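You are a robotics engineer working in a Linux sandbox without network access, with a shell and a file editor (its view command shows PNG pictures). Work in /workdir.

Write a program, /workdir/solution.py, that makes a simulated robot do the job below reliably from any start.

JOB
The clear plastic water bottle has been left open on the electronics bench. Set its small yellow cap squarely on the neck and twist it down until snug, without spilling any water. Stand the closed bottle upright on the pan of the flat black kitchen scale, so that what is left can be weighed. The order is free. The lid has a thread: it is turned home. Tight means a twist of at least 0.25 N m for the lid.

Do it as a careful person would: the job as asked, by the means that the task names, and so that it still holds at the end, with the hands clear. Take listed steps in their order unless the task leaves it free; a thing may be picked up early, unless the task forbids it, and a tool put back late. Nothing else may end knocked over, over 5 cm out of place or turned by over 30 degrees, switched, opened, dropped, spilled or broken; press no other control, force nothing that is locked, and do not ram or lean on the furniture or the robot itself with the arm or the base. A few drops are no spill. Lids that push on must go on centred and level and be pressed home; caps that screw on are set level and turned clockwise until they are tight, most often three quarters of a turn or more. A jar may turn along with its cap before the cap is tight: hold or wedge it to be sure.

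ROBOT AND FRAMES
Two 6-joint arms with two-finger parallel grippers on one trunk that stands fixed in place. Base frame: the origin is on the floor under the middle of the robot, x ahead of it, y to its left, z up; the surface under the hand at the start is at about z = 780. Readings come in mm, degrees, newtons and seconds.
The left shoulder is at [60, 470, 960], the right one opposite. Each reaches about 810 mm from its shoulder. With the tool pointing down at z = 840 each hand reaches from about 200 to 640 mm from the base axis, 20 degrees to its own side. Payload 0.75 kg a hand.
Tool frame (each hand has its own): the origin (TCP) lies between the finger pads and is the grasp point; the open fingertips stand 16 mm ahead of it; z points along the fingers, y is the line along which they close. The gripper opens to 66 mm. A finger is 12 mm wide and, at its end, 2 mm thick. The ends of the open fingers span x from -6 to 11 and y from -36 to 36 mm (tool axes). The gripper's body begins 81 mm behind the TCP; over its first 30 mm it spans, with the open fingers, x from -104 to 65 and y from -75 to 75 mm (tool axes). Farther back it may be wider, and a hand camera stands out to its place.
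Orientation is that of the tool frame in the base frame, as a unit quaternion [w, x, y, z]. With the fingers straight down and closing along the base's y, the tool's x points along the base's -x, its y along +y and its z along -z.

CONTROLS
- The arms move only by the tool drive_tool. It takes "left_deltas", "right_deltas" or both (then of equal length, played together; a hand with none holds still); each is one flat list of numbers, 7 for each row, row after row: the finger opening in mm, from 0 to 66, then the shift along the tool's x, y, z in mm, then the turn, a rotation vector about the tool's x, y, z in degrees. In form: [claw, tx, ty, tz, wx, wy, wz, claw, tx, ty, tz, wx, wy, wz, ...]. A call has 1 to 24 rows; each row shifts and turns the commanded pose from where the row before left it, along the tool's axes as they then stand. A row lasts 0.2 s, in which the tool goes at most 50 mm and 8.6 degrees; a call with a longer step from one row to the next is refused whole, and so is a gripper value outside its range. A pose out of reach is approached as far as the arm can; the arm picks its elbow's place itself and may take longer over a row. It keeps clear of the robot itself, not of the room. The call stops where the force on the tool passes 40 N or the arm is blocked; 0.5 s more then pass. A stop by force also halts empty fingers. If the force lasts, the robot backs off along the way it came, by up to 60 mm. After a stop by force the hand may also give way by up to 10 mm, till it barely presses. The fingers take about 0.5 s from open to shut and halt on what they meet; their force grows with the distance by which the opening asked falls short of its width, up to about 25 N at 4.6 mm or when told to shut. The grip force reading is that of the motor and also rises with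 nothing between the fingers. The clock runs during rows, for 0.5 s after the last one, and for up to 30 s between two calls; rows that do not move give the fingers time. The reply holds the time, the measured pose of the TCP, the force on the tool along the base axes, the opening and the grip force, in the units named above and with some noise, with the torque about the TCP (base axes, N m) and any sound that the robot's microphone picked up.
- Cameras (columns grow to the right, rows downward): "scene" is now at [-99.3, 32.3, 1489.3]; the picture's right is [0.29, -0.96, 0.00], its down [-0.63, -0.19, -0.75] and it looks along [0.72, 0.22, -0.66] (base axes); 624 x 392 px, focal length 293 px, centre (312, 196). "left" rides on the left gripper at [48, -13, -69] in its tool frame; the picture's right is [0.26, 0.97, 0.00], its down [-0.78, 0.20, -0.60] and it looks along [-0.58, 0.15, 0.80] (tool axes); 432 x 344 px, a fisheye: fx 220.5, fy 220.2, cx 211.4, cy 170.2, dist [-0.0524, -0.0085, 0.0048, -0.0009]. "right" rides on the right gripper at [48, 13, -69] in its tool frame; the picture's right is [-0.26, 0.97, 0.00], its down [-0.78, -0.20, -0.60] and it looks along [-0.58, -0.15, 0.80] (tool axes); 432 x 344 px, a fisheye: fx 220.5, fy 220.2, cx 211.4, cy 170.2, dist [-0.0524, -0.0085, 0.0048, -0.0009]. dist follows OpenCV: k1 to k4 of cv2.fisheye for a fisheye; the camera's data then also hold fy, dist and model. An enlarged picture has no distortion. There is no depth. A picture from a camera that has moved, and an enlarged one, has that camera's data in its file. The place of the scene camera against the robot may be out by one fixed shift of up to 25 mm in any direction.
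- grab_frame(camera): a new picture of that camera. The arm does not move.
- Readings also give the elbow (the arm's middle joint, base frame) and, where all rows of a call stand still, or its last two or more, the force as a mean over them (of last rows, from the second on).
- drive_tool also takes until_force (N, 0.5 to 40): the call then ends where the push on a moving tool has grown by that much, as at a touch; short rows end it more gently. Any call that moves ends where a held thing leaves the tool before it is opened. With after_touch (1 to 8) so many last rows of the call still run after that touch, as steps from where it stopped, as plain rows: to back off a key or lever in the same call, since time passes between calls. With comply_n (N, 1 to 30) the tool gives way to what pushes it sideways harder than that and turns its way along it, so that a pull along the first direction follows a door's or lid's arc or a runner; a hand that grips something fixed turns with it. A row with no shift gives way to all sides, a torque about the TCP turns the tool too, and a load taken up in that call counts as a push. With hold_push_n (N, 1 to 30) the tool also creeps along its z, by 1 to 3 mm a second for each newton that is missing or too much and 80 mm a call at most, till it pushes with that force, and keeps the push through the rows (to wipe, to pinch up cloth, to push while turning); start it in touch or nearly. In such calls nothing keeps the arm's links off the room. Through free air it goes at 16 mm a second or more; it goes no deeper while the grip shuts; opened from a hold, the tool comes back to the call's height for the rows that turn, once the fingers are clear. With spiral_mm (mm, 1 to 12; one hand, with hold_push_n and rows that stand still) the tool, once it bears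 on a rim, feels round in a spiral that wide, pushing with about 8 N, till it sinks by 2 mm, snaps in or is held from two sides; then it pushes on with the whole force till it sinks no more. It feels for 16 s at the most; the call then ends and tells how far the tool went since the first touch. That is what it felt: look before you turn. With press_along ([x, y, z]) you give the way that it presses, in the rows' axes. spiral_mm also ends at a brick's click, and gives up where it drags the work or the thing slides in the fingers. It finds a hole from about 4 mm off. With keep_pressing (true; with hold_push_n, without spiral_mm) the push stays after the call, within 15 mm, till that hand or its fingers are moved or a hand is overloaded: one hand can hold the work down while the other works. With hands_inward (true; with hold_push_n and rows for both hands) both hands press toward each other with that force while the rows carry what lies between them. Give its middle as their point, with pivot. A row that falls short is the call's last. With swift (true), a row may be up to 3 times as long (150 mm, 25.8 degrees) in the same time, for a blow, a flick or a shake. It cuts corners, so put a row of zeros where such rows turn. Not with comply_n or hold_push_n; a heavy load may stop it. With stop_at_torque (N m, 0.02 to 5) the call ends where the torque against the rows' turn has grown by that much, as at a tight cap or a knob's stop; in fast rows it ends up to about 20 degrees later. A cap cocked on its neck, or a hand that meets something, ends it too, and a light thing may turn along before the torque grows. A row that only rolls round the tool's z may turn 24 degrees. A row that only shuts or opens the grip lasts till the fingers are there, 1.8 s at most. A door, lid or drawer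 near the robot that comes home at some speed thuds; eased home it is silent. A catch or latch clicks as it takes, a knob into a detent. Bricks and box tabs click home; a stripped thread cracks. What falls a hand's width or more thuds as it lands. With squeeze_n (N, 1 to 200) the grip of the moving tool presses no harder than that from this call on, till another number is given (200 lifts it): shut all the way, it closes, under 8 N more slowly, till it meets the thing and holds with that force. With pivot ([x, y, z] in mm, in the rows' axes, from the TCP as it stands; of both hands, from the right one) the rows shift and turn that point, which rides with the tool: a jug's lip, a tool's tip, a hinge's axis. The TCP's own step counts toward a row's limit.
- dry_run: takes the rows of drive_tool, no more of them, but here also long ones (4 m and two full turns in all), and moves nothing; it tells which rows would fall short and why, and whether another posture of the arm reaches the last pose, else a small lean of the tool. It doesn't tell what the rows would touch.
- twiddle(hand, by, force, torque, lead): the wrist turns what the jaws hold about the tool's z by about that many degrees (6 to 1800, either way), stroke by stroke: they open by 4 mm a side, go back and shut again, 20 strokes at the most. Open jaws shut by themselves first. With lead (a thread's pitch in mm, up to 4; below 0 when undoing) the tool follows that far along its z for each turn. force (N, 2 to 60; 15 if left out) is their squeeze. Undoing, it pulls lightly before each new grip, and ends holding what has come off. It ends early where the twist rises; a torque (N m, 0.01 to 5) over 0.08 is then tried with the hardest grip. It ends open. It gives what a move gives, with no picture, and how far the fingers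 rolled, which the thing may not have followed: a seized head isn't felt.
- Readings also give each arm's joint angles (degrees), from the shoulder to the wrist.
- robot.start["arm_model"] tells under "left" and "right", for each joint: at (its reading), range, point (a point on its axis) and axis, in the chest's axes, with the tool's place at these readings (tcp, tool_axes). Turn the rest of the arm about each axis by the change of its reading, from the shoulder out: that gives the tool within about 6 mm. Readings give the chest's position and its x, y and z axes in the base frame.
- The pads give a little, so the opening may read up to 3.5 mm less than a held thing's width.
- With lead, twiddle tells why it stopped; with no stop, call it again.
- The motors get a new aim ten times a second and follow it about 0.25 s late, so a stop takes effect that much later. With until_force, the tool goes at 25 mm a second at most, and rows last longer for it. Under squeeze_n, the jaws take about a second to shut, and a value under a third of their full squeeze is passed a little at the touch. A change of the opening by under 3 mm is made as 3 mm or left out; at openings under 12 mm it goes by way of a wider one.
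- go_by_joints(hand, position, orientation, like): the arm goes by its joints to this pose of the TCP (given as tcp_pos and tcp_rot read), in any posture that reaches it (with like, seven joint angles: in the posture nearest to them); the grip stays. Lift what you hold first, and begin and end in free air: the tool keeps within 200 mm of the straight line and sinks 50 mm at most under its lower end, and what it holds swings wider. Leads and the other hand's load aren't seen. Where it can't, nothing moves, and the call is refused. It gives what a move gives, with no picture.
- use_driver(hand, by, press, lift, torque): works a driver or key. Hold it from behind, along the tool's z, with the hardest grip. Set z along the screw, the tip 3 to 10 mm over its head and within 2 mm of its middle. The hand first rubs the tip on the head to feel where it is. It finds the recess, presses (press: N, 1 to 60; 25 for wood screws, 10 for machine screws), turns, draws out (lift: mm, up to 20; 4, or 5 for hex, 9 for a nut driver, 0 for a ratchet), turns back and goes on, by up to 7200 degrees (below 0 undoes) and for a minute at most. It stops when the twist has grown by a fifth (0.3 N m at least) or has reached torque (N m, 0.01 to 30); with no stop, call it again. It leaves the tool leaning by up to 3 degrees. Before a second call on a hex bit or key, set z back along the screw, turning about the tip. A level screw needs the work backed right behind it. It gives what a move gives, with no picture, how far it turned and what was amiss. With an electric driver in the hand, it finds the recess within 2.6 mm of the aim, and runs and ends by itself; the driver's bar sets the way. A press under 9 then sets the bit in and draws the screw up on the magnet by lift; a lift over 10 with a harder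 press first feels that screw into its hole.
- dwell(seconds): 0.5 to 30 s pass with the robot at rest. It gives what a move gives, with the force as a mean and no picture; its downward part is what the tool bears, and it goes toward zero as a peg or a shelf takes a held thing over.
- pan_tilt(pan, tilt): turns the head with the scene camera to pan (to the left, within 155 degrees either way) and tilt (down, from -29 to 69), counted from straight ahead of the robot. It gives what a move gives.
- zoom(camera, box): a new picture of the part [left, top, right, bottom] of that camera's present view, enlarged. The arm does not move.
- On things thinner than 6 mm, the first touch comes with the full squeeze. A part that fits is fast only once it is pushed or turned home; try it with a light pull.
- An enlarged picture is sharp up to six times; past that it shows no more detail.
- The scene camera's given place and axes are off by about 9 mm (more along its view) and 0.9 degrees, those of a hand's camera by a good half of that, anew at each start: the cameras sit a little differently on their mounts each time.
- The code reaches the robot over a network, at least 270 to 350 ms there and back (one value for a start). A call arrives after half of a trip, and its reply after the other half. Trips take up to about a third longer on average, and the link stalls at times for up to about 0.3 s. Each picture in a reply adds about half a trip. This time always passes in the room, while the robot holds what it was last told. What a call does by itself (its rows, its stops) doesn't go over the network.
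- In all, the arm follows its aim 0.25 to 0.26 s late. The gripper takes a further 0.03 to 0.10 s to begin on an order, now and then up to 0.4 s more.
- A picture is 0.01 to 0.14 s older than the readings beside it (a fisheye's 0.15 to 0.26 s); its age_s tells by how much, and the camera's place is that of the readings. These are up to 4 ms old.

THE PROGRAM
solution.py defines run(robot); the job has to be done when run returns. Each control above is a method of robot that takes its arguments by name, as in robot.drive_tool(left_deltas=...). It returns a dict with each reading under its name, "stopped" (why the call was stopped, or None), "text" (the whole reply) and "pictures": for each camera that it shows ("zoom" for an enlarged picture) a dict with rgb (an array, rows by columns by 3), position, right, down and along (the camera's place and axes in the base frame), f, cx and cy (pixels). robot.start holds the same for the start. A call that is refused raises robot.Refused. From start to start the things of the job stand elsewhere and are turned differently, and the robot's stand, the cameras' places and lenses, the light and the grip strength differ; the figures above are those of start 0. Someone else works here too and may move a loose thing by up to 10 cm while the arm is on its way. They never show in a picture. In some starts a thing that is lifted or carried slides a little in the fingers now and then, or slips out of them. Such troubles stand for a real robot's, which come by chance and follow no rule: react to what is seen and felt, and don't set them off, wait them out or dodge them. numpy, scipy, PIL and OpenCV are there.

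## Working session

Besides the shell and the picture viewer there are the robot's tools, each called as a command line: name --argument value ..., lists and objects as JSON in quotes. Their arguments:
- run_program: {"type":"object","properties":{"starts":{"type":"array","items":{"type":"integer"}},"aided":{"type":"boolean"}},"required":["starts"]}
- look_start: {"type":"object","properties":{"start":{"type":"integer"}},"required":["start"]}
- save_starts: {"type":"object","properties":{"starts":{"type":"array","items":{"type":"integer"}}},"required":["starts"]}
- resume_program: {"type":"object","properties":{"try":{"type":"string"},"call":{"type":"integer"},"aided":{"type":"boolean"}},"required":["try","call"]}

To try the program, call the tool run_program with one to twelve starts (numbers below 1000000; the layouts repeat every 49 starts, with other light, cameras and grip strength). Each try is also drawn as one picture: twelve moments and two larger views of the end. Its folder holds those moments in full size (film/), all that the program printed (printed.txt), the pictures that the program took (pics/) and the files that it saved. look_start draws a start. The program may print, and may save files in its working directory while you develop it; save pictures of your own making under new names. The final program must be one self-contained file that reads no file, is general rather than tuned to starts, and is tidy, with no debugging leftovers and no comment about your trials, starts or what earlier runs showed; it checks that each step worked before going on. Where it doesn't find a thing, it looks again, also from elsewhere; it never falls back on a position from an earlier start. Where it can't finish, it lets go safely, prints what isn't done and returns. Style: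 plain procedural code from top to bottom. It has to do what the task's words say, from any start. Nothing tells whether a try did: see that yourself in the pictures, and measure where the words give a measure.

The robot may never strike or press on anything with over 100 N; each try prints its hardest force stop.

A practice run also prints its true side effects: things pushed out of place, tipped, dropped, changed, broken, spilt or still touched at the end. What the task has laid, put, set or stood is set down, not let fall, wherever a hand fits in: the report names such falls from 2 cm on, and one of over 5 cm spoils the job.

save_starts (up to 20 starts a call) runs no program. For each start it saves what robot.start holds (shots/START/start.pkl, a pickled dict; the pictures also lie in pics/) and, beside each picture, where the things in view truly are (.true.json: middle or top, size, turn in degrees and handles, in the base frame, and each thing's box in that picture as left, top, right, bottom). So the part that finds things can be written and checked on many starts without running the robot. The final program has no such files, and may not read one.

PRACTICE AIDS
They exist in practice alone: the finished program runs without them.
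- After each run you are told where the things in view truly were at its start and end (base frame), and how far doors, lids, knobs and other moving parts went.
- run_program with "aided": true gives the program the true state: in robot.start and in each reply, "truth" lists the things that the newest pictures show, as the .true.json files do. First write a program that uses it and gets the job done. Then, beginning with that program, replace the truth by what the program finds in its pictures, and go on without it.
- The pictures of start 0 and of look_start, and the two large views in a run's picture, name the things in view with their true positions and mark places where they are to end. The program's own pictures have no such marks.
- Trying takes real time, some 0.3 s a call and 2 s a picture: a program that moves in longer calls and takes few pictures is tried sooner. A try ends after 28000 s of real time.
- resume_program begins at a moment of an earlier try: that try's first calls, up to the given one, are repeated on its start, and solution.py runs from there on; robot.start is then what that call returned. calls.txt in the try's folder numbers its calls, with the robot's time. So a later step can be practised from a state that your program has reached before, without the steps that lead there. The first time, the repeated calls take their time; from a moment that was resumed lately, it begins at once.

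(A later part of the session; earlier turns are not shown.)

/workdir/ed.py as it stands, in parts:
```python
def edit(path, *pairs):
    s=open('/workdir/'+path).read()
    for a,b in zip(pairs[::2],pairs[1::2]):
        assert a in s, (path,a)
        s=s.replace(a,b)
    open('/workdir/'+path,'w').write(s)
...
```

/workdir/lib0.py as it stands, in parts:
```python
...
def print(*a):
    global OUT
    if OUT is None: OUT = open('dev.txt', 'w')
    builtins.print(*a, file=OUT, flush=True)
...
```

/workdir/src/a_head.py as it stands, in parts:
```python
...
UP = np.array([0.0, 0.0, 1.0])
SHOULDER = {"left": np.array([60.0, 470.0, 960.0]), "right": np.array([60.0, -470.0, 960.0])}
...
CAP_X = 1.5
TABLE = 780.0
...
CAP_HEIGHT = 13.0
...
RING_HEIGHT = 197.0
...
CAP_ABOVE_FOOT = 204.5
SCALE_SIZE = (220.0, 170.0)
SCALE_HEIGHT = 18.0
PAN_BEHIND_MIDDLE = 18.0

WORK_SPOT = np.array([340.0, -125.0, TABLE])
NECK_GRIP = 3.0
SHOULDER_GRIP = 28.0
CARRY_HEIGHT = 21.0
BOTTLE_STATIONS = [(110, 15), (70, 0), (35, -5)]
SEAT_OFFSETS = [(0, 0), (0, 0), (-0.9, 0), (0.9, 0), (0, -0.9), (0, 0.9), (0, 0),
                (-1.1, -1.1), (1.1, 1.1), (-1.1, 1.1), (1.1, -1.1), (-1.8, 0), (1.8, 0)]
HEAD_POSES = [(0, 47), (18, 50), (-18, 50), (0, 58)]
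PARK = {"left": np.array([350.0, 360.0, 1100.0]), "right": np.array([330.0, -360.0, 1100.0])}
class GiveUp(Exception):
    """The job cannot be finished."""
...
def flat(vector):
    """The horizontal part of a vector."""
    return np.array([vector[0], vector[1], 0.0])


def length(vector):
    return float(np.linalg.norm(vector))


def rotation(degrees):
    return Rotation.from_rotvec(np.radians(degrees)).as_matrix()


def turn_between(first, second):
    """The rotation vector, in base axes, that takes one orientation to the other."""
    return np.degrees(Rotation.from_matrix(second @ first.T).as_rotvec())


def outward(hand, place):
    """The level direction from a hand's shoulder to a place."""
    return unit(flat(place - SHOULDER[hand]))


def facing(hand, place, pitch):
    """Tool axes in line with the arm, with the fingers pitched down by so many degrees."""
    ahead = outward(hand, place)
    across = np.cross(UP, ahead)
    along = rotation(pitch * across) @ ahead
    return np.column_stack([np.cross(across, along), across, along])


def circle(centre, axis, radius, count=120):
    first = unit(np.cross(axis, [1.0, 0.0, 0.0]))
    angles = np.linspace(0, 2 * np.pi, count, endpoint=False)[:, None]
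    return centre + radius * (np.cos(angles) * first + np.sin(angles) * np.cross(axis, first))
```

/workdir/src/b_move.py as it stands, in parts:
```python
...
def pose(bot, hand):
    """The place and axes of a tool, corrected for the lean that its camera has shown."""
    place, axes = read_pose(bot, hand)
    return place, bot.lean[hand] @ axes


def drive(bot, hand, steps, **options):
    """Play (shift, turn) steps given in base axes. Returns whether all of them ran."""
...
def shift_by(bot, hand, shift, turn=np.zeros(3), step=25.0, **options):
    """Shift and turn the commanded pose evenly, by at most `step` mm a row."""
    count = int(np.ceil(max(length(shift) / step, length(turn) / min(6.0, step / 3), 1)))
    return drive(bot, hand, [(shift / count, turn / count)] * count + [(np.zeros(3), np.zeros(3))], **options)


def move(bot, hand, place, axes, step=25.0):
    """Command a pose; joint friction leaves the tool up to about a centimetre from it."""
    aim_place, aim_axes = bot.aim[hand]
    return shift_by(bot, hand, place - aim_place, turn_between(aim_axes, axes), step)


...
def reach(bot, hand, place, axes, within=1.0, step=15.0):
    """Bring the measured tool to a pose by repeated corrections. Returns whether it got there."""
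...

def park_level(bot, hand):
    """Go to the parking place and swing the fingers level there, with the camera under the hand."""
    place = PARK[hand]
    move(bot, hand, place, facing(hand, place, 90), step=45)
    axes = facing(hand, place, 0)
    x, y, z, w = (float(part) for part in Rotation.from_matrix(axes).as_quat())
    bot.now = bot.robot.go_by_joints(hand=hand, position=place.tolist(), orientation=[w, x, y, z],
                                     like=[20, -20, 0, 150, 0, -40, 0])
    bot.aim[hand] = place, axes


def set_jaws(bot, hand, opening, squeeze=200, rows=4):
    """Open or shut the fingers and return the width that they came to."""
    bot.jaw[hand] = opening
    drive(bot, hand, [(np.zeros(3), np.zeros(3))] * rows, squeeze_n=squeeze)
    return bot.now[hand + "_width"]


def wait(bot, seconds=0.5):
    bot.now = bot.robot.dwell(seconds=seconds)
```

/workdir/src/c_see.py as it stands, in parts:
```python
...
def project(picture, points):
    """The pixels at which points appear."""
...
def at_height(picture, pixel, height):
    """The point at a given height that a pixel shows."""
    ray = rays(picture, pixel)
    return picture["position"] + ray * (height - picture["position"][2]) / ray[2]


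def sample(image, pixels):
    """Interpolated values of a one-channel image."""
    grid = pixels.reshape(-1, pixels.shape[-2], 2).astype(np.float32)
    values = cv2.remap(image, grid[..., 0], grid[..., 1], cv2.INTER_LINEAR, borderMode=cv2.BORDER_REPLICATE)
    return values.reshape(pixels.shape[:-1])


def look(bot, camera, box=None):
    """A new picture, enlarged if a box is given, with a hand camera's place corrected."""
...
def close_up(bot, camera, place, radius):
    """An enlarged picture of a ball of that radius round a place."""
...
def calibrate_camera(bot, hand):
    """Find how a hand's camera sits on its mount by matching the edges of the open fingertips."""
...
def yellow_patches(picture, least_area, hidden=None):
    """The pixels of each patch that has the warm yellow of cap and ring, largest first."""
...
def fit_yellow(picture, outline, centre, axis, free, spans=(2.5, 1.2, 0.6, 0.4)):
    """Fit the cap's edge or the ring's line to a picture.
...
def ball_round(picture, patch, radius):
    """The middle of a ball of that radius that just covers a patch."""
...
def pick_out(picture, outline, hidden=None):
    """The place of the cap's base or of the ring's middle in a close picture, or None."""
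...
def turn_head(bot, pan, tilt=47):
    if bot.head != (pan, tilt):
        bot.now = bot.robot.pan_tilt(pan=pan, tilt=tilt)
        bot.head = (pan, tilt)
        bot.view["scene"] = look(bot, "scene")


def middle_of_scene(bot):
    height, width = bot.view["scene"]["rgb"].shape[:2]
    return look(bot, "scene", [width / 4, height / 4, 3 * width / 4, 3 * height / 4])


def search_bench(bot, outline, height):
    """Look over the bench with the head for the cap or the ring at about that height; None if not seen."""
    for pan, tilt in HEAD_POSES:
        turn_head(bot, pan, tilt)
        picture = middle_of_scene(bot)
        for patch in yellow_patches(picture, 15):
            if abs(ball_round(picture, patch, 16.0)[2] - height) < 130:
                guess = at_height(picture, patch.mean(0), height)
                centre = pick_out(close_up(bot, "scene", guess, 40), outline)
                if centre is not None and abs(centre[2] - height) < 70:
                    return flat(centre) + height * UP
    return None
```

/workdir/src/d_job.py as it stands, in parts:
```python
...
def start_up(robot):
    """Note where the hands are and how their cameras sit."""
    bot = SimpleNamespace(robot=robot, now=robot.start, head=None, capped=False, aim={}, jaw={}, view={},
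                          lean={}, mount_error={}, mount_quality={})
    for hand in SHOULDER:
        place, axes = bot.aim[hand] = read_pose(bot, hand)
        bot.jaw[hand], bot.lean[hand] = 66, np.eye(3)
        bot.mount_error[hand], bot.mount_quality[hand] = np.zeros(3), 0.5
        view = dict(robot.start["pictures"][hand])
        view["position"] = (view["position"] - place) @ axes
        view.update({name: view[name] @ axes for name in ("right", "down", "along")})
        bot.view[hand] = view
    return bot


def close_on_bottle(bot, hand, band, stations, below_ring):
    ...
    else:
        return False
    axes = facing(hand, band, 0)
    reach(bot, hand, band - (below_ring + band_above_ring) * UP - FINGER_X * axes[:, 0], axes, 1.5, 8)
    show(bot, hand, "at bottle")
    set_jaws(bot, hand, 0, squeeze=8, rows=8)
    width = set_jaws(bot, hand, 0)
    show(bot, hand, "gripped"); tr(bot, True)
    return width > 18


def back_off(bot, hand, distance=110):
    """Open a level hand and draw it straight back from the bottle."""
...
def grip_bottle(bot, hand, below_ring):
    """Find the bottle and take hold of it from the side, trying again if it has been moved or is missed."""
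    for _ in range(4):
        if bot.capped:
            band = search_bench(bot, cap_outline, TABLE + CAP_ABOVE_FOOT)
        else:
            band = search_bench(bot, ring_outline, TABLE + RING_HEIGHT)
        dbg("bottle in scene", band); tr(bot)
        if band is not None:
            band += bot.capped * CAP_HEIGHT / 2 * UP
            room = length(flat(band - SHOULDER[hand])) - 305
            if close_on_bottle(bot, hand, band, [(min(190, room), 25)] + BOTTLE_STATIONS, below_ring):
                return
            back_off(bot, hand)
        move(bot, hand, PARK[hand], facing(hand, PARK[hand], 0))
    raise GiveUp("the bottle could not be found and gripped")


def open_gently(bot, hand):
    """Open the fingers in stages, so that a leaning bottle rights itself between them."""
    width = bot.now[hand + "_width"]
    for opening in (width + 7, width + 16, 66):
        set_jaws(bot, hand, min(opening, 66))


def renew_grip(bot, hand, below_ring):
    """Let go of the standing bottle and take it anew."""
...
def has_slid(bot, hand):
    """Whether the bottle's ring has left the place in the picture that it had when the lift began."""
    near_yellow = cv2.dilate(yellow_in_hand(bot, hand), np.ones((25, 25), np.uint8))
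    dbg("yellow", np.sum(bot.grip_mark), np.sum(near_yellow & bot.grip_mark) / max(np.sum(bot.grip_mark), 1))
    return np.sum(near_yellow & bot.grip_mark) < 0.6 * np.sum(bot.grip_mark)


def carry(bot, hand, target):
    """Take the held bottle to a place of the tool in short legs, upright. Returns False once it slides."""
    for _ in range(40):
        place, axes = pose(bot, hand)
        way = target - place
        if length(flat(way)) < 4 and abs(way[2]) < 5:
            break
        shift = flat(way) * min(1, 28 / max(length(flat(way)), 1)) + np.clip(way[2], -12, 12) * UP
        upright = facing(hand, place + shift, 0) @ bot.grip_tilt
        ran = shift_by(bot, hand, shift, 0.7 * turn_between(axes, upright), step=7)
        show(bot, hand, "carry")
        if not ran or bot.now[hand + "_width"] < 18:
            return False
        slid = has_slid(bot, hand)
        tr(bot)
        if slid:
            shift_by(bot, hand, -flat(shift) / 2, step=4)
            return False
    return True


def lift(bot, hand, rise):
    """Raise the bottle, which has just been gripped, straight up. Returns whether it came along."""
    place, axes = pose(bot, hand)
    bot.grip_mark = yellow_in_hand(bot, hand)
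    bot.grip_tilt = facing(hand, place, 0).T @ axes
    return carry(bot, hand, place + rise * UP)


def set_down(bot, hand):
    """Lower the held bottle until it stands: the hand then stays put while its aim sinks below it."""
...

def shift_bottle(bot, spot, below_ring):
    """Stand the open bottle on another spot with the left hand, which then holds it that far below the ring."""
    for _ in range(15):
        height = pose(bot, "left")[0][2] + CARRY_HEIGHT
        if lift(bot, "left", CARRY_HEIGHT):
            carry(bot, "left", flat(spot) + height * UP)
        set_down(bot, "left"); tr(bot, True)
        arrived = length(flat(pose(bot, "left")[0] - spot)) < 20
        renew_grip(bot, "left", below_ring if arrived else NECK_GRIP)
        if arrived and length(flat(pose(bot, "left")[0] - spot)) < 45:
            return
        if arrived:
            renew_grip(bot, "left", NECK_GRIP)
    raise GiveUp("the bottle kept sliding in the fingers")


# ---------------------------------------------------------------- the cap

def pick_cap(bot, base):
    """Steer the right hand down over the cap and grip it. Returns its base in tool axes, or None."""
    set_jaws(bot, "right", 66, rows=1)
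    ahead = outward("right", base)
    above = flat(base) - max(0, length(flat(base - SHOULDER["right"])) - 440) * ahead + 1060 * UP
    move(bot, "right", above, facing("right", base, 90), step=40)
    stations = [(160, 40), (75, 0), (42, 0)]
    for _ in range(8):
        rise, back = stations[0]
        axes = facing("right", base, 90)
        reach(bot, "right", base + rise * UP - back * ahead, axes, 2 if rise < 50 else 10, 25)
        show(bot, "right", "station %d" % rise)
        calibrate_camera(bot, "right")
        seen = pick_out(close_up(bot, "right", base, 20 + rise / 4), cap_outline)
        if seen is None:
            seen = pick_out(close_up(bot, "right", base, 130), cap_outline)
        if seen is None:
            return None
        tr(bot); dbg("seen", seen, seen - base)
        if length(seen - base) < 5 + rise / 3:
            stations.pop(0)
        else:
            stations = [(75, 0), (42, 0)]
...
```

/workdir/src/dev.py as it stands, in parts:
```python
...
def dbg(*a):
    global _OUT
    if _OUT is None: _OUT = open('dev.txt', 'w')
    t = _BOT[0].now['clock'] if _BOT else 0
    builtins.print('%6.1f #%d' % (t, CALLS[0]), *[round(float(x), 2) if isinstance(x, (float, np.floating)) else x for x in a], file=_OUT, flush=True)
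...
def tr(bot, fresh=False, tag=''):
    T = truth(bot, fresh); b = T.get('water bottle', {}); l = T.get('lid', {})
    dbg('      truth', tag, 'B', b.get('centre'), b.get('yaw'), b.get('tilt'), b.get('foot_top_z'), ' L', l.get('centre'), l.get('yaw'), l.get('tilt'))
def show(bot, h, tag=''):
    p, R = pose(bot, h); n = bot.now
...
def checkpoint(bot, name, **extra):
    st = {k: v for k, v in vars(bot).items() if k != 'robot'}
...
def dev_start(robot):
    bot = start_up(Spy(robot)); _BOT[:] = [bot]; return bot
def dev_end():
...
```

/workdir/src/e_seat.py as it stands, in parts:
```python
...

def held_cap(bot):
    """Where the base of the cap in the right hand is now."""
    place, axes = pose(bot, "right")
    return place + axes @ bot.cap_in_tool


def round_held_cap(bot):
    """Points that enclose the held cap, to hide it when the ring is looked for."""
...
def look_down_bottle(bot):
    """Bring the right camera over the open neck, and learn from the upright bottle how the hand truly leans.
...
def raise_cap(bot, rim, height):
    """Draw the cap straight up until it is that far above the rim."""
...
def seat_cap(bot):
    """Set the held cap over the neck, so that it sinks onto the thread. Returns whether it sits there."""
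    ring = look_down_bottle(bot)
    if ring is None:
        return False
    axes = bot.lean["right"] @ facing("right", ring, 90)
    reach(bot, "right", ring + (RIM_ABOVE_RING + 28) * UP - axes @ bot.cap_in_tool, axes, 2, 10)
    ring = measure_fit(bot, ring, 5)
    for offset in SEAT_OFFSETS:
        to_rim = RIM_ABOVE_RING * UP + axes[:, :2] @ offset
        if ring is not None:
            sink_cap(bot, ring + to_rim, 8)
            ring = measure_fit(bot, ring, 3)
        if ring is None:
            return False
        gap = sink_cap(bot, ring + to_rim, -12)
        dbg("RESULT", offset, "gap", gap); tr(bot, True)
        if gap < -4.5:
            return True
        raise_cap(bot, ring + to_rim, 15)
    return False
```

View /workdir/view/m.png

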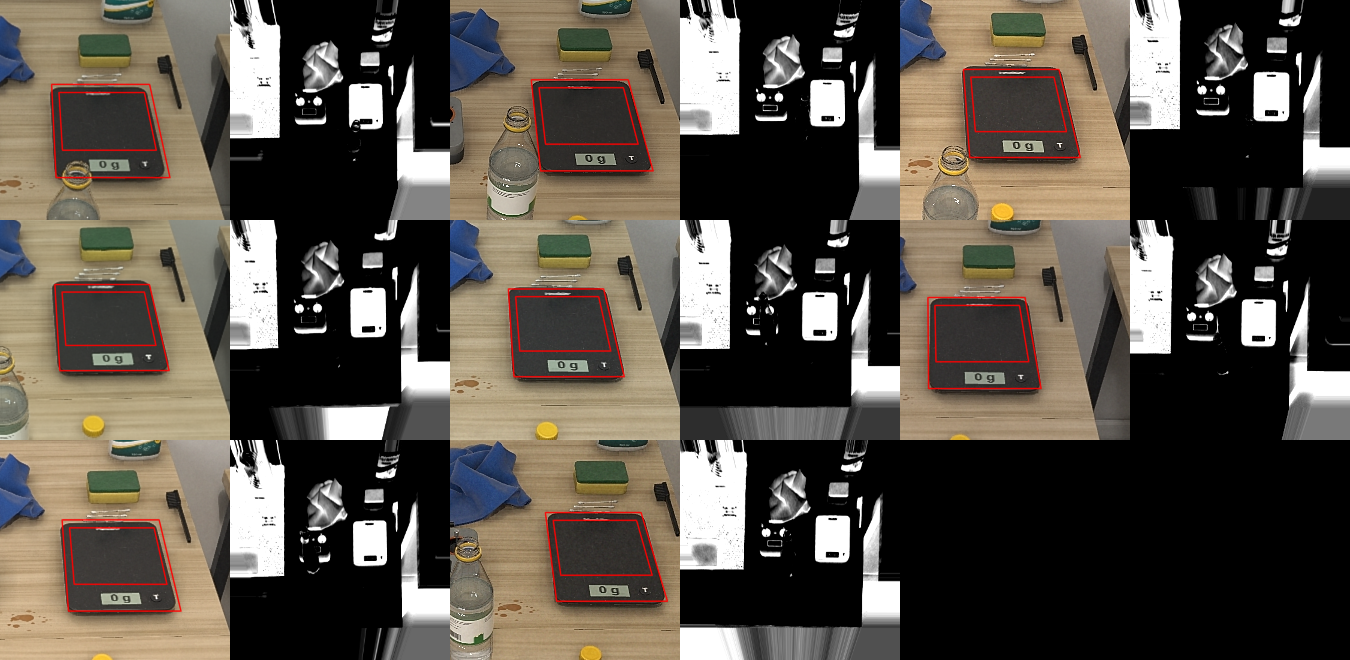

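```bash
cd /workdir && cat ed.py && cp -r src src_v1 && python3 - <<'E'
exec(open('ed.py').read())
edit('src/a_head.py','''NECK_GRIP = 3.0
''','''CAP_SPOT = np.array([485.0, -218.0, TABLE])
LOOK_OUTS = np.array([[390.0, -260.0, 1090.0], [330.0, -130.0, 1110.0]])
NECK_GRIP = 3.0
''','''CARRY_HEIGHT = 21.0
''','''CARRY_HEIGHT = 21.0
SCALE_CARRY_HEIGHT = 46.0
TOP_DOWN_REACH = 590.0
''','''HEAD_POSES''','''STROKE = 91.0
SNUG_TWIST = 0.28
FIRM_TWIST = 0.38
HEAD_POSES''')

edit('src/b_move.py','''def park_level(bot, hand):
    """Go to the parking place and swing the fingers level there, with the camera under the hand."""
    place = PARK[hand]
    move(bot, hand, place, facing(hand, place, 90), step=45)
    axes = facing(hand, place, 0)
''','''def is_level(bot, hand):
    """Whether the fingers point ahead rather than down."""
    return pose(bot, hand)[1][2, 2] > -0.5


def park(bot, hand):
    """Rise clear of the bottle and go to the parking place."""
    place, axes = bot.aim[hand]
    if not is_level(bot, hand) and place[2] < 1050:
        move(bot, hand, within_reach(place, 470) + 1075 * UP, axes)
    move(bot, hand, PARK[hand], facing(hand, PARK[hand], 0 if is_level(bot, hand) else 90), step=40)


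def park_level(bot, hand):
    """Go to the parking place and swing the fingers level there, with the camera under the hand."""
    park(bot, hand)
    bot.lean[hand] = np.eye(3)
    place = PARK[hand]
    axes = facing(hand, place, 0)
''')
edit('src/a_head.py','''def circle(''','''def within_reach(place, distance):
    """A place drawn in toward the right shoulder until it is at most that far from it, at height zero."""
    return flat(place) - max(0, length(flat(place - SHOULDER["right"])) - distance) * outward("right", place)


def circle(''')

s=open('src/c_see.py').read()
s=s[:s.index('def search_bench')]+'''def spot_in(bot, camera, picture, outline, height):
    """The place of the cap or the ring at about that height, checked in a close-up; None if it is not shown."""
    for patch in yellow_patches(picture, 15):
        if abs(ball_round(picture, patch, 16.0)[2] - height) < 130:
            guess = at_height(picture, patch.mean(0), height)
            centre = pick_out(close_up(bot, camera, guess, 40), outline)
            if centre is not None and abs(centre[2] - height) < 70:
                return centre
    return None


def search_bench(bot, outline, height):
    """Look for the cap or the ring with the head, and then with the right hand's camera; None if not seen."""
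    for pan, tilt in HEAD_POSES:
        turn_head(bot, pan, tilt)
        centre = spot_in(bot, "scene", middle_of_scene(bot), outline, height)
        if centre is not None:
            return centre
    if bot.jaw["right"] > 0 and not is_level(bot, "right"):
        for place in LOOK_OUTS:
            move(bot, "right", place, facing("right", place, 90))
            wait(bot)
            centre = spot_in(bot, "right", look(bot, "right"), outline, height)
            if centre is not None:
                break
        park(bot, "right")
    return centre


def match_scale(picture, table, near, within):
    """Match a dark oblong with a pale display, on a light bench, to the view from above.

    Returns how well it fits (0 to 1) and the middle of its pan.
    """
    ticks = np.arange(-within - 165, within + 166, 3.0)
    grid = flat(near) + np.dstack(np.meshgrid(ticks, ticks, [table + SCALE_HEIGHT / 2], indexing="ij"))
    grey = sample(cv2.GaussianBlur(picture["rgb"].astype(np.float32).mean(2), (0, 0), 1), project(picture, grid))
    dark = np.clip(2.6 - 4 * grey / np.percentile(grey, 75), 0, 1).astype(np.float32)
    x, y = 3.0 * np.mgrid[-55:56, -55:56]
    best = (0.0, None)
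    for yaw in range(0, 360, 6):
        back = rotation(yaw * UP)[:, 0]
        along, across = x * back[0] + y * back[1], y * back[0] - x * back[1]
        outside = np.maximum(abs(along) - SCALE_SIZE[0] / 2, abs(across) - SCALE_SIZE[1] / 2)
        display = (abs(along + DISPLAY_BEFORE_MIDDLE) < 18) & (abs(across) < 30)
        black, border = (outside < 6) & ~display, (outside > 6) & (outside < 28)
        template = black / black.sum() - border / border.sum() - 0.15 * display / display.sum()
        score = cv2.filter2D(dark, -1, template.astype(np.float32))[55:-55, 55:-55]
        if score.max() > best[0]:
            best = score.max(), grid[55:-55, 55:-55].reshape(-1, 3)[score.argmax()] + PAN_BEHIND_MIDDLE * back
    dbg("scale", *best)
    return best


def find_pan(bot, table):
    """The middle of the scale's pan as the head sees it, given the height at which it sees the bench."""
    for pan, tilt in HEAD_POSES:
        turn_head(bot, pan, tilt)
        picture = middle_of_scene(bot)
        middle = at_height(picture, np.array([picture["cx"], picture["cy"]]), table)
        score, place = match_scale(picture, table, middle, 380)
        if score > 0.62:
            return place
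    raise GiveUp("the scale could not be found")
'''
open('src/c_see.py','w').write(s)
edit('src/a_head.py','PAN_BEHIND_MIDDLE = 18.0\n','PAN_BEHIND_MIDDLE = 18.0\nDISPLAY_BEFORE_MIDDLE = 70.0\n')

edit('src/d_job.py','head=None, capped=False, aim={}','head=None, capped=False, below_ring=None, aim={}',
'''    return width > 18


def back_off''','''    bot.below_ring = below_ring
    return width > 18


def back_off''',
'''        if bot.capped:
            band = search_bench(bot, cap_outline, TABLE + CAP_ABOVE_FOOT)
        else:
            band = search_bench(bot, ring_outline, TABLE + RING_HEIGHT)
''','''        outline, height = (cap_outline, CAP_ABOVE_FOOT) if bot.capped else (ring_outline, RING_HEIGHT)
        band = search_bench(bot, outline, TABLE + height)
''','''            band += bot.capped * CAP_HEIGHT / 2 * UP
''','''            band[2] = TABLE + height + bot.capped * CAP_HEIGHT / 2
''','''            back_off(bot, hand)
        move(bot, hand, PARK[hand], facing(hand, PARK[hand], 0))
    raise''','''            back_off(bot, hand)
        park(bot, hand)
    raise''','''        move(bot, hand, PARK[hand], facing(hand, PARK[hand], 0))
        grip_bottle''','''        park(bot, hand)
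        grip_bottle''','''        slid = has_slid(bot, hand)
        tr(bot)
''','''        slid = not bot.capped and has_slid(bot, hand)
        tr(bot, bot.capped)
''')
s=open('src/d_job.py').read()
s=s[:s.index('def shift_bottle')]+'''def shift_bottle(bot, spot, below_ring):
    """Stand the open bottle on a spot with the left hand, which then holds it that far below the ring."""
    for _ in range(40):
        place = pose(bot, "left")[0]
        arrived = length(flat(place - spot)) < (32 if bot.below_ring == below_ring else 20)
        wanted = below_ring if arrived else NECK_GRIP
        if bot.below_ring != wanted:
            renew_grip(bot, "left", wanted)
        elif arrived:
            return
        else:
            if lift(bot, "left", CARRY_HEIGHT):
                carry(bot, "left", flat(spot) + (place[2] + CARRY_HEIGHT) * UP)
            set_down(bot, "left"); tr(bot, True)
            bot.below_ring = None
    raise GiveUp("the bottle kept sliding in the fingers")


def release_bottle(bot, hand):
    """Let go of the standing bottle and take the hand out of the way."""
    open_gently(bot, hand)
    back_off(bot, hand)
    park(bot, hand)


# ---------------------------------------------------------------- fetching the cap

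def room_beside(bot, base):
    """How far the bottle stands to the left of the right arm when that reaches for the cap."""
    return (pose(bot, "left")[0] - base) @ np.cross(UP, outward("right", base))


def clear_way(bot, base):
    """Move the bottle aside, keeping it well on the bench, if the right hand has no room to reach the cap."""
    room, ahead = room_beside(bot, base), outward("right", base)
    dbg("room", room)
    if room < 145:
        spot = pose(bot, "left")[0] + (185 - room) * np.cross(UP, ahead)
        shift_bottle(bot, spot + ahead * max(0, WORK_SPOT[0] + 10 - spot[0]) / ahead[0], NECK_GRIP)


def over_cap(base, rise, pitch):
    """The place and axes of the right tool when it points at the cap's middle from `rise` above its base."""
    axes = facing("right", base, pitch)
    middle = base + CAP_HEIGHT / 2 * UP
    return middle + axes[:, 2] * (rise - CAP_HEIGHT / 2) / axes[2, 2] - CAP_X * axes[:, 0], axes


def pitch_for(base):
    """Straight down where the arm reaches that way, and otherwise at a slant."""
    return 90 if length(flat(base - SHOULDER["right"])) < TOP_DOWN_REACH else 65


def pick_cap(bot, base):
    """Steer the right hand down over the cap and grip it. Returns whether it is held."""
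    set_jaws(bot, "right", 66, rows=1)
    if pose(bot, "right")[0][2] > 1000:
        move(bot, "right", within_reach(base, 440) + 1060 * UP, facing("right", base, 90), step=40)
    stations = [(160, 40), (75, 0), (42, 0)]
    for _ in range(8):
        rise, back = stations[0]
        place, axes = over_cap(base, rise, pitch_for(base))
        reach(bot, "right", place - back * outward("right", base), axes, 2 if rise < 50 else 10, 25)
        show(bot, "right", "station %d" % rise)
        calibrate_camera(bot, "right")
        seen = pick_out(close_up(bot, "right", base, 20 + rise / 4), cap_outline)
        if seen is None:
            seen = pick_out(close_up(bot, "right", base, 130), cap_outline)
        if seen is None or room_beside(bot, seen) < 122:
            return False
        tr(bot); dbg("seen", seen, seen - base, "room", room_beside(bot, seen))
        settled = length(seen - base) < 5 + rise / 3 and (rise > 50 or pitch_for(seen) <= pitch_for(base))
        stations = stations[1:] if settled else [(75, 0), (42, 0)]
        pitch, base = pitch_for(base), seen
        if not stations:
            break
    else:
        return False
    for rise in (26, 18):
        reach(bot, "right", *over_cap(base, rise, pitch), 1.0, 6)
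        base = fit_yellow(close_up(bot, "right", base, 24), cap_outline, base, UP, 3)[0]
        show(bot, "right", "low")
    set_jaws(bot, "right", 0, squeeze=8, rows=8)
    width = set_jaws(bot, "right", 0)
    show(bot, "right", "gripped"); tr(bot, True)
    base = fit_yellow(close_up(bot, "right", base, 24), cap_outline, base, UP, 3)[0]
    place, axes = pose(bot, "right")
    bot.cap_in_tool = bot.cap_as_picked = (base - place) @ axes
    bot.cap_pitch, bot.bench_height = pitch, base[2]
    dbg("cap in tool", bot.cap_in_tool, "bench", base[2])
    return holds_cap(bot)


def holds_cap(bot):
    return bot.jaw["right"] == 0 and 24 < bot.now["right_width"] < 35


def held_cap(bot):
    """Where the base of the cap in the right hand is now."""
    place, axes = pose(bot, "right")
    return place + axes @ bot.cap_in_tool


def cap_sits_well(bot, slack):
    """Look at the held cap. Returns whether it is level with the fingers and within `slack` of where it was."""
    if not holds_cap(bot) or bot.cap_pitch != 90:
        return False
    seen = pick_out(close_up(bot, "right", held_cap(bot) + 8 * UP, 30), cap_outline)
    if seen is None:
        return False
    place, axes = pose(bot, "right")
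    bot.cap_in_tool = (seen - place) @ axes
    dbg("cap sits", bot.cap_in_tool, bot.now["right_width"]); tr(bot)
    return length(bot.cap_in_tool - bot.cap_as_picked) < slack


def bring_cap(bot, spot, rise, within=6):
    """Take the held cap to that far above a spot of the bench."""
    axes = bot.lean["right"] @ facing("right", spot, bot.cap_pitch)
    reach(bot, "right", flat(spot) + (bot.bench_height + rise) * UP - axes @ bot.cap_in_tool, axes, within, 12)


def put_cap_down(bot):
    """Lay the held cap beside the work spot. Returns its place, or None if it is no longer in the hand."""
    height = held_cap(bot)[2] - bot.bench_height
    bring_cap(bot, CAP_SPOT, height if height < 100 else 260)
    bring_cap(bot, CAP_SPOT, 25)
    bring_cap(bot, CAP_SPOT, -1, within=1.5)
    base = held_cap(bot) if holds_cap(bot) else None
    set_jaws(bot, "right", 66)
    shift_by(bot, "right", 60 * UP, step=10)
    dbg("put down", base); tr(bot, True)
    return base
'''
open('src/d_job.py','w').write(s)

edit('src/e_seat.py','''def held_cap(bot):
    """Where the base of the cap in the right hand is now."""
    place, axes = pose(bot, "right")
    return place + axes @ bot.cap_in_tool


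''','''''','''    ring = look_down_bottle(bot)
    if ring is None:
        return False
''','''    bring_cap(bot, CAP_SPOT, 260)
    ring = look_down_bottle(bot) if holds_cap(bot) else None
    if ring is None or not cap_sits_well(bot, 8):
        return False
''','''        if ring is None:
            return False
        gap''','''        if ring is None:
            break
        gap''','''        raise_cap(bot, ring + to_rim, 15)
    return False
''','''        raise_cap(bot, ring + to_rim, 15)
    shift_by(bot, "right", 45 * UP, step=5)
    return False
''')
E
cat > src/e_turn.py <<'E'
# ---------------------------------------------------------------- screwing the cap down

def centre_on_cap(bot, base):
    """Bring the open fingers plumb and evenly round the cap on the neck. Returns where its base is."""
    axes = facing("right", base, 90)
    shift_by(bot, "right", np.zeros(3), turn_between(pose(bot, "right")[1], axes))
    for _ in range(2):
        seen, _, share = fit_yellow(close_up(bot, "right", base + 6 * UP, 26), cap_outline, base, UP, 3)
        if share > 0.4:
            base = seen
        P, A = pose(bot, "right"); dbg("cap in tool", (base - P) @ A, share, "tilt", turn_between(A, axes))
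        reach(bot, "right", base + 12 * UP - 0.5 * axes[:, 0], axes, 0.7, 5)
    return base


def roll(bot, degrees):
    """Turn the right hand clockwise about its own line. Returns the torque that then opposes it."""
    along = bot.aim["right"][1][:, 2]
    count = int(np.ceil(abs(degrees) / 13))
    drive(bot, "right", [(np.zeros(3), along * degrees / count)] * count + [(np.zeros(3), np.zeros(3))] * 3)
    return -np.dot(bot.now["right_wrist_torque"], along)


def screw_cap(bot):
    """Turn the seated cap stroke by stroke until it is tight. Returns whether it ran down its thread to that."""
    base, turned = held_cap(bot), 0.0
    set_jaws(bot, "right", 48)
    friction = (np.mean([roll(bot, 10) for _ in range(3)]) - np.mean([roll(bot, -10) for _ in range(3)])) / 2
    dbg("friction", friction)
    for _ in range(10):
        base = centre_on_cap(bot, base)
        set_jaws(bot, "right", 0, squeeze=8, rows=6)
        set_jaws(bot, "right", 0)
        stroke, twist, highest = 0.0, 0.0, 0.0
        while holds_cap(bot) and stroke < STROKE + 40 * (twist > 0.17):
            step = 4 if twist > 0.17 else 13
            twist = roll(bot, step) - friction
            stroke, highest = stroke + step, max(highest, twist)
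            dbg("twist", turned + stroke, twist, bot.now["right_width"])
            if twist > FIRM_TWIST or highest > SNUG_TWIST and twist < highest - 0.03:
                break
        turned += stroke
        tr(bot, True)
        set_jaws(bot, "right", 48)
        roll(bot, -stroke)
        if highest > SNUG_TWIST:
            return turned > 150
    return False


E
cat > src/e_weigh.py <<'E'
# ---------------------------------------------------------------- the job

def close_bottle(bot):
    """Hold the bottle with the left hand, and fetch the cap, seat it and screw it down with the right."""
    park(bot, "right")
    park_level(bot, "left")
    grip_bottle(bot, "left", NECK_GRIP)
    checkpoint(bot, "held")
    base = None
    for _ in range(10):
        if base is None:
            set_jaws(bot, "right", 66)
            park(bot, "right")
            base = search_bench(bot, cap_outline, TABLE)
            if base is None:
                raise GiveUp("the cap could not be found")
            base[2] = TABLE
            dbg("cap in scene", base); tr(bot)
            clear_way(bot, base)
        if pick_cap(bot, base):
            bring_cap(bot, held_cap(bot), 40)
            bring_cap(bot, CAP_SPOT, 40)
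            if cap_sits_well(bot, 2.5):
                shift_bottle(bot, WORK_SPOT, SHOULDER_GRIP)
                checkpoint(bot, "ready")
            if cap_sits_well(bot, 2.5) and seat_cap(bot):
                checkpoint(bot, "seated")
                if screw_cap(bot):
                    bot.capped = True
                    checkpoint(bot, "tight")
                    return
                raise GiveUp("the cap did not run down its thread")
        base = put_cap_down(bot) if holds_cap(bot) else None
    raise GiveUp("the cap could not be set on the neck")


def carry_to_pan(bot, way):
    """Carry the closed bottle, which has just been gripped, that far and set it down, low over bench and scale."""
    start = pose(bot, "right")[0]
    before_scale = start + way * max(0, 1 - 215 / length(way))
    lift(bot, "right", CARRY_HEIGHT)
    for target in (before_scale + CARRY_HEIGHT * UP, before_scale + SCALE_CARRY_HEIGHT * UP, start + way + SCALE_CARRY_HEIGHT * UP):
        carry(bot, "right", target)
    checkpoint(bot, "hover")
    pic = middle_of_scene(bot); cap = spot_in(bot, "scene", pic, cap_outline, TABLE + CAP_ABOVE_FOOT + 46); dbg("HOVER cap", cap); match_scale(pic, bot.table, bot.pan, 130); tr(bot)
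    set_down(bot, "right"); tr(bot, True)


def weigh_bottle(bot):
    """Stand the closed bottle on the pan with the right hand, and check from the head that it is there."""
    set_jaws(bot, "right", 66)
    park_level(bot, "right")
    release_bottle(bot, "left")
    checkpoint(bot, "free")
    table = None
    for _ in range(6):
        cap = search_bench(bot, cap_outline, TABLE + CAP_ABOVE_FOOT)
        if cap is None:
            raise GiveUp("the closed bottle could not be found")
        if table is None:
            table = bot.table = cap[2] - CAP_ABOVE_FOOT
        pan = bot.pan = find_pan(bot, table) if _ == 0 else match_scale(middle_of_scene(bot), table, pan, 130)[1]
        dbg("SURVEY cap", cap, "pan", pan, "way", flat(pan - cap)); tr(bot)
        if length(flat(pan - cap)) < 28:
            return
        grip_bottle(bot, "right", NECK_GRIP)
        seen = spot_in(bot, "scene", middle_of_scene(bot), cap_outline, cap[2])
        dbg("GRIPPED cap", seen)
        carry_to_pan(bot, flat(pan - (cap if seen is None else seen)))
        release_bottle(bot, "right")
    raise GiveUp("the bottle could not be stood on the pan")


E
cat > e19.py <<'E'
def run(robot):
  bot = dev_start(robot)
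  try:
    close_bottle(bot)
    weigh_bottle(bot)
    print("done", round(bot.now["clock"]))
  except GiveUp as trouble:
    print("GiveUp", trouble); dbg("GIVEUP", trouble)
  finally:
    dev_end()
E
./mk.sh e19.py && echo ok
```

```text
def edit(path, *pairs):
    s=open('/workdir/'+path).read()
    for a,b in zip(pairs[::2],pairs[1::2]):
        assert a in s, (path,a)
        s=s.replace(a,b)
    open('/workdir/'+path,'w').write(s)
def between(path, start, end, new):
    s=open('/workdir/'+path).read(); a=s.index(start); b=s.index(end,a) if end else len(s)
    open('/workdir/'+path,'w').write(s[:a]+new+s[b:])
ok
```

run_program --starts '[3,0,7]' --aided true

```text
start 3: the program ran to its end; ended at 379 s after 262 calls; force stops 0; side effects: none; picture: runs/030_start3/film.png
truly, at the start (base frame, mm): water bottle middle [414.0, 30.0, 886.0], turned 16.0 degrees; kitchen scale pan top [675.0, -190.0, 798.0], turned -90.0 degrees; lid middle [450.0, -150.0, 786.0], turned -90.0 degrees
truly, at the end (base frame, mm): water bottle middle [340.0, -131.0, 886.0], turned 5.0 degrees; kitchen scale pan top [675.0, -190.0, 798.0], turned -90.0 degrees; lid middle [340.0, -131.0, 990.0], turned 20.0 degrees; propeller tray middle [577.0, 450.0, 789.0], turned -90.0 degrees; kitchen scale tare button middle [571.0, -245.0, 799.0], slid to -0.0 (shut 0.0, open 2.0); throttle stick middle [641.0, 132.0, 840.0], turned to -0.0 degrees (shut 0.0, open 48.0)
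truly, parts that move: kitchen scale tare button slides from 0 (shut) to 2 (open) mm: -0 at the start, -0 to -0 on the way, -0 at the end; throttle stick turns from 0 (shut) to 48 (open) degrees: -0 at the start, -0 to -0 on the way, -0 at the end; radio power key slides from 0 (shut) to 2 (open) mm: -0 at the start, -0 to -0 on the way, -0 at the end; pitch stick turns from 0 (shut) to 24 (open) degrees: -0 at the start, -0 to -0 on the way, -0 at the end; arming switch turns from 0 (shut) to 40 (open) degrees: -0 at the start, -0 to -0 on the way, -0 at the end
GiveUp the closed bottle could not be found

start 0: the program ran to its end; ended at 478 s after 347 calls; force stops 1, the hardest at 52 N; side effects: none; picture: runs/030_start0/film.png
truly, at the start (base frame, mm): water bottle middle [462.0, 43.0, 886.0], turned 107.0 degrees; kitchen scale pan top [675.0, -140.0, 798.0], turned -90.0 degrees; lid middle [450.0, -100.0, 786.0], turned -90.0 degrees
truly, at the end (base frame, mm): water bottle middle [326.0, -140.0, 886.0], turned 89.0 degrees; kitchen scale pan top [675.0, -140.0, 798.0], turned -90.0 degrees; lid middle [326.0, -140.0, 990.0], turned 22.0 degrees; kitchen scale tare button middle [571.0, -195.0, 799.0], slid to -0.0 (shut 0.0, open 2.0); propeller tray middle [577.0, 500.0, 789.0], turned -90.0 degrees; throttle stick middle [641.0, 182.0, 840.0], turned to -0.0 degrees (shut 0.0, open 48.0); arming switch middle [676.0, 201.0, 832.0], turned to -0.0 degrees (shut 0.0, open 40.0)
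truly, parts that move: kitchen scale tare button slides from 0 (shut) to 2 (open) mm: -0 at the start, -0 to -0 on the way, -0 at the end; throttle stick turns from 0 (shut) to 48 (open) degrees: -0 at the start, -0 to -0 on the way, -0 at the end; arming switch turns from 0 (shut) to 40 (open) degrees: -0 at the start, -0 to -0 on the way, -0 at the end; pitch stick turns from 0 (shut) to 24 (open) degrees: -0 at the start, -0 to -0 on the way, -0 at the end; radio power key slides from 0 (shut) to 2 (open) mm: -0 at the start, -0 to -0 on the way, -0 at the end
GiveUp the closed bottle could not be found

start 7: the program ran to its end; ended at 498 s after 352 calls; force stops 0; side effects: none; picture: runs/030_start7/film.png
truly, at the start (base frame, mm): water bottle middle [458.0, 141.0, 886.0], turned -48.0 degrees; kitchen scale pan top [675.0, -90.0, 798.0], turned -90.0 degrees; lid middle [450.0, -50.0, 786.0], turned -90.0 degrees
truly, at the end (base frame, mm): water bottle middle [349.0, -124.0, 886.0], turned -77.0 degrees; kitchen scale pan top [675.0, -90.0, 798.0], turned -90.0 degrees; lid middle [349.0, -124.0, 990.0], turned 14.0 degrees; throttle stick middle [641.0, 232.0, 840.0], turned to -0.0 degrees (shut 0.0, open 48.0); propeller tray middle [577.0, 550.0, 789.0], turned -90.0 degrees; kitchen scale tare button middle [571.0, -145.0, 799.0], slid to -0.0 (shut 0.0, open 2.0); arming switch middle [676.0, 251.0, 832.0], turned to -0.0 degrees (shut 0.0, open 40.0); radio power key middle [649.0, 190.0, 820.0], slid to -0.0 (shut 0.0, open 2.0); radio transmitter middle [649.0, 190.0, 800.0], turned -90.0 degrees; pitch stick middle [649.0, 148.0, 842.0], turned to -0.0 degrees (shut 0.0, open 24.0)
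truly, parts that move: throttle stick turns from 0 (shut) to 48 (open) degrees: -0 at the start, -0 to -0 on the way, -0 at the end; arming switch turns from 0 (shut) to 40 (open) degrees: -0 at the start, -0 to -0 on the way, -0 at the end; kitchen scale tare button slides from 0 (shut) to 2 (open) mm: -0 at the start, -0 to -0 on the way, -0 at the end; pitch stick turns from 0 (shut) to 24 (open) degrees: -0 at the start, -0 to -0 on the way, -0 at the end; radio power key slides from 0 (shut) to 2 (open) mm: -0 at the start, -0 to -0 on the way, -0 at the end
GiveUp the closed bottle could not be found
```

```bash
cd /workdir && for s in 3 0 7; do echo == $s; grep -E "friction|twist|checkpoint|RESULT|>>|room|cap sits|put down" runs/030_start$s/dev.txt | cut -c1-200 | awk '/twist/{printf "%s:%s ", $4,$5; next}{print}' | cut -c1-420; tail -8 runs/030_start$s/dev.txt | cut -c1-150; done
```

```text
== 3
  38.8 #25 == checkpoint held 25
  42.4 #29 room 173.21
  49.2 #34 seen [ 449.08 -144.53  788.41] [-10.79   8.96   8.41] room 157.28
  52.5 #37 seen [ 450.82 -144.29  779.82] [ 1.73  0.24 -8.59] room 158.37
  63.2 #45 seen [ 450.53 -145.53  779.99] [-0.29 -1.24  0.17] room 159.27
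  83.6 #58 cap sits [ 1.48 -0.44 16.77] 30.2
 151.4 #108 == checkpoint ready 108
 151.4 #109 cap sits [ 1.57 -0.42 16.81] 30.2
 170.6 #121 cap sits [ 1.4  -0.88 17.07] 30.2
 198.6 #141 RESULT (0, 0) gap 0.17
 230.2 #165 RESULT (0, 0) gap -6.86
 230.2 #166 == checkpoint seated 166
 242.8 #173 friction 0.02
13.0:0.04 26.0:0.05 39.0:-0.0 52.0:0.05 65.0:0.04 78.0:0.09 91.0:0.07 104.0:0.04 117.0:0.03 130.0:0.07 143.0:0.07 156.0:0.05 169.0:0.08 182.0:0.06 195.0:0.07 208.0:0.06 221.0:0.07 234.0:0.07 247.0:0.12 260.0:0.38 264.0:0.41  344.1 #238 == checkpoint tight 238
 367.3 #248 == checkpoint free 248
 338.7 #236       truth  B [340.0, -130.0, 887.0] 5.0 1 [780.0, 994.0]  L [340.0, -129.0, 990.0] 20.0 1
 344.1 #238 == checkpoint tight 238
 367.3 #248 == checkpoint free 248
 367.3 #250 pick_out cap_outline 5721 [ 310.75 -121.72 1032.68] [ 335.8  -129.05 1008.41] 0.5
 370.1 #254 pick_out cap_outline 7364 [ 312.44 -121.31 1030.94] [ 329.73 -127.76 1015.12] 0.39
 373.7 #258 pick_out cap_outline 5505 [ 309.67 -122.75 1031.81] [ 335.71 -128.3  1007.44] 0.43
 377.0 #262 pick_out cap_outline 6315 [ 313.53 -122.09 1027.94] [ 321.17 -124.29 1022.3 ] 0.37
 377.0 #262 GIVEUP the closed bottle could not be found
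== 0
  31.1 #20 == checkpoint held 20
  34.4 #24 room 102.58
 105.9 #77 seen [446.46 -96.13 780.7 ] [-2.14 18.35  0.7 ] room 157.93
 109.1 #80 seen [448.93 -99.47 780.07] [ 2.47 -3.34 -0.63] room 163.11
 114.2 #84 seen [ 450.12 -100.29  780.75] [ 1.2  -0.82  0.68] room 164.8
 141.4 #102 cap sits [ 1.73 -0.13 16.69] 30.6
 141.4 #103 cap sits [ 1.78 -0.21 16.97] 30.6
 148.3 #108    >> drive_tool ['stopped in row 3 (right hand): the force on the tool passed its limit at 52 N (the readings are from after the stop); the commanded pose is now the measured one']
 157.5 #113 put down [ 486.3  -217.16  780.32]
 161.2 #117 seen [ 483.28 -211.05  780.26] [-3.03  6.1  -0.06] room 299.63
 164.9 #120 seen [ 484.84 -214.87  780.4 ] [ 1.57 -3.82  0.14] room 304.65
 168.3 #123 seen [ 486.28 -216.53  780.55] [ 1.44 -1.66  0.15] room 307.33
 191.8 #140 cap sits [ 1.48 -0.03 16.35] 30.6
 259.2 #191 == checkpoint ready 191
 259.2 #192 cap sits [ 2.07 -0.18 16.68] 30.6
 279.1 #205 cap sits [ 2.06 -0.22 16.69] 30.6
 318.0 #235 RESULT (0, 0) gap -4.11
 350.1 #261 RESULT (0, 0) gap -6.23
 350.1 #262 == checkpoint seated 262
 362.4 #269 friction 0.02
13.0:0.03 26.0:0.0 39.0:0.05 52.0:-0.0 65.0:0.1 78.0:0.1 91.0:0.06 104.0:0.05 117.0:0.05 130.0:0.06 143.0:0.03 156.0:0.04 169.0:0.06 182.0:0.02 195.0:0.05 208.0:0.05 221.0:0.08 234.0:0.02 247.0:0.21 251.0:0.28 255.0:0.28 259.0:0.41  445.1 #322 == checkpoint tight 322
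 467.3 #332 == checkpoint free 332
 467.3 #335 pick_out cap_outline 2283 [ 211.49  -56.42 1250.53] [ 206.38  -57.46 1244.18] 0.0
 467.3 #335 pick_out cap_outline 728 [ 594.23 -160.17 1068.22] [ 514.77 -141.14 1114.17] 0.0
 467.3 #335 pick_out cap_outline 457 [ 354.96  -94.01 1194.86] [ 114.56  -43.91 1332.68] 0.0
 467.3 #335 pick_out cap_outline 364 [1154.63 -237.56  743.15] [1154.63 -237.56  743.15] 0.0
 470.3 #339 pick_out cap_outline 8910 [ 293.93 -141.29 1016.36] [ 297.28 -142.62 1014.72] 0.34
 473.6 #343 pick_out cap_outline 6642 [ 289.57 -143.02 1017.17] [ 304.28 -147.09 1003.  ] 0.44
 476.6 #347 pick_out cap_outline 7534 [ 285.86 -140.04 1020.83] [ 287.31 -140.48 1020.87] 0.38
 476.6 #347 GIVEUP the closed bottle could not be found
== 7
  33.8 #24 == checkpoint held 24
  39.0 #30 room 125.01
 103.3 #76 seen [451.2  -40.01 780.13] [ 3.85 19.29  0.13] room 161.45
 106.7 #79 seen [448.23 -41.94 777.94] [-2.97 -1.93 -2.19] room 160.13
 113.3 #84 seen [447.98 -43.74 778.43] [-0.25 -1.8   0.49] room 161.18
 146.4 #105 cap sits [ 2.17  0.01 17.  ] 30.5
 267.8 #193 == checkpoint ready 193
 267.8 #194 cap sits [ 2.63 -0.35 17.09] 30.2
 291.1 #209 cap sits [ 2.26 -0.45 17.  ] 30.2
 343.9 #249 RESULT (0, 0) gap -7.17
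 343.9 #250 == checkpoint seated 250
 356.2 #257 friction 0.03
13.0:0.01 26.0:0.04 39.0:0.06 52.0:0.04 65.0:0.07 78.0:0.1 91.0:0.09 104.0:0.01 117.0:0.03 130.0:0.05 143.0:0.03 156.0:0.12 169.0:0.05 182.0:0.05 195.0:-0.02 208.0:0.04 221.0:0.04 234.0:0.04 247.0:0.16 260.0:0.33 264.0:0.33 268.0:0.41  463.6 #328 == checkpoint tight 328
 487.0 #338 == checkpoint free 338
 458.4 #326       truth  B [348.0, -127.0, 887.0] -77.0 1 [779.0, 995.0]  L [347.0, -129.0, 991.0] 14.0 2
 463.6 #328 == checkpoint tight 328
 487.0 #338 == checkpoint free 338
 487.0 #340 pick_out cap_outline 6314 [ 314.27 -123.19 1022.76] [ 314.44 -122.92 1024.26] 0.34
 489.7 #344 pick_out cap_outline 7723 [ 315.28 -119.36 1022.51] [ 326.79 -123.22 1013.1 ] 0.38
 493.4 #348 pick_out cap_outline 6079 [ 311.6  -125.99 1020.8 ] [ 317.71 -127.19 1016.19] 0.49
 496.6 #352 pick_out cap_outline 6806 [ 313.63 -121.84 1018.93] [ 316.82 -122.93 1017.57] 0.39
 496.6 #352 GIVEUP the closed bottle could not be found
```

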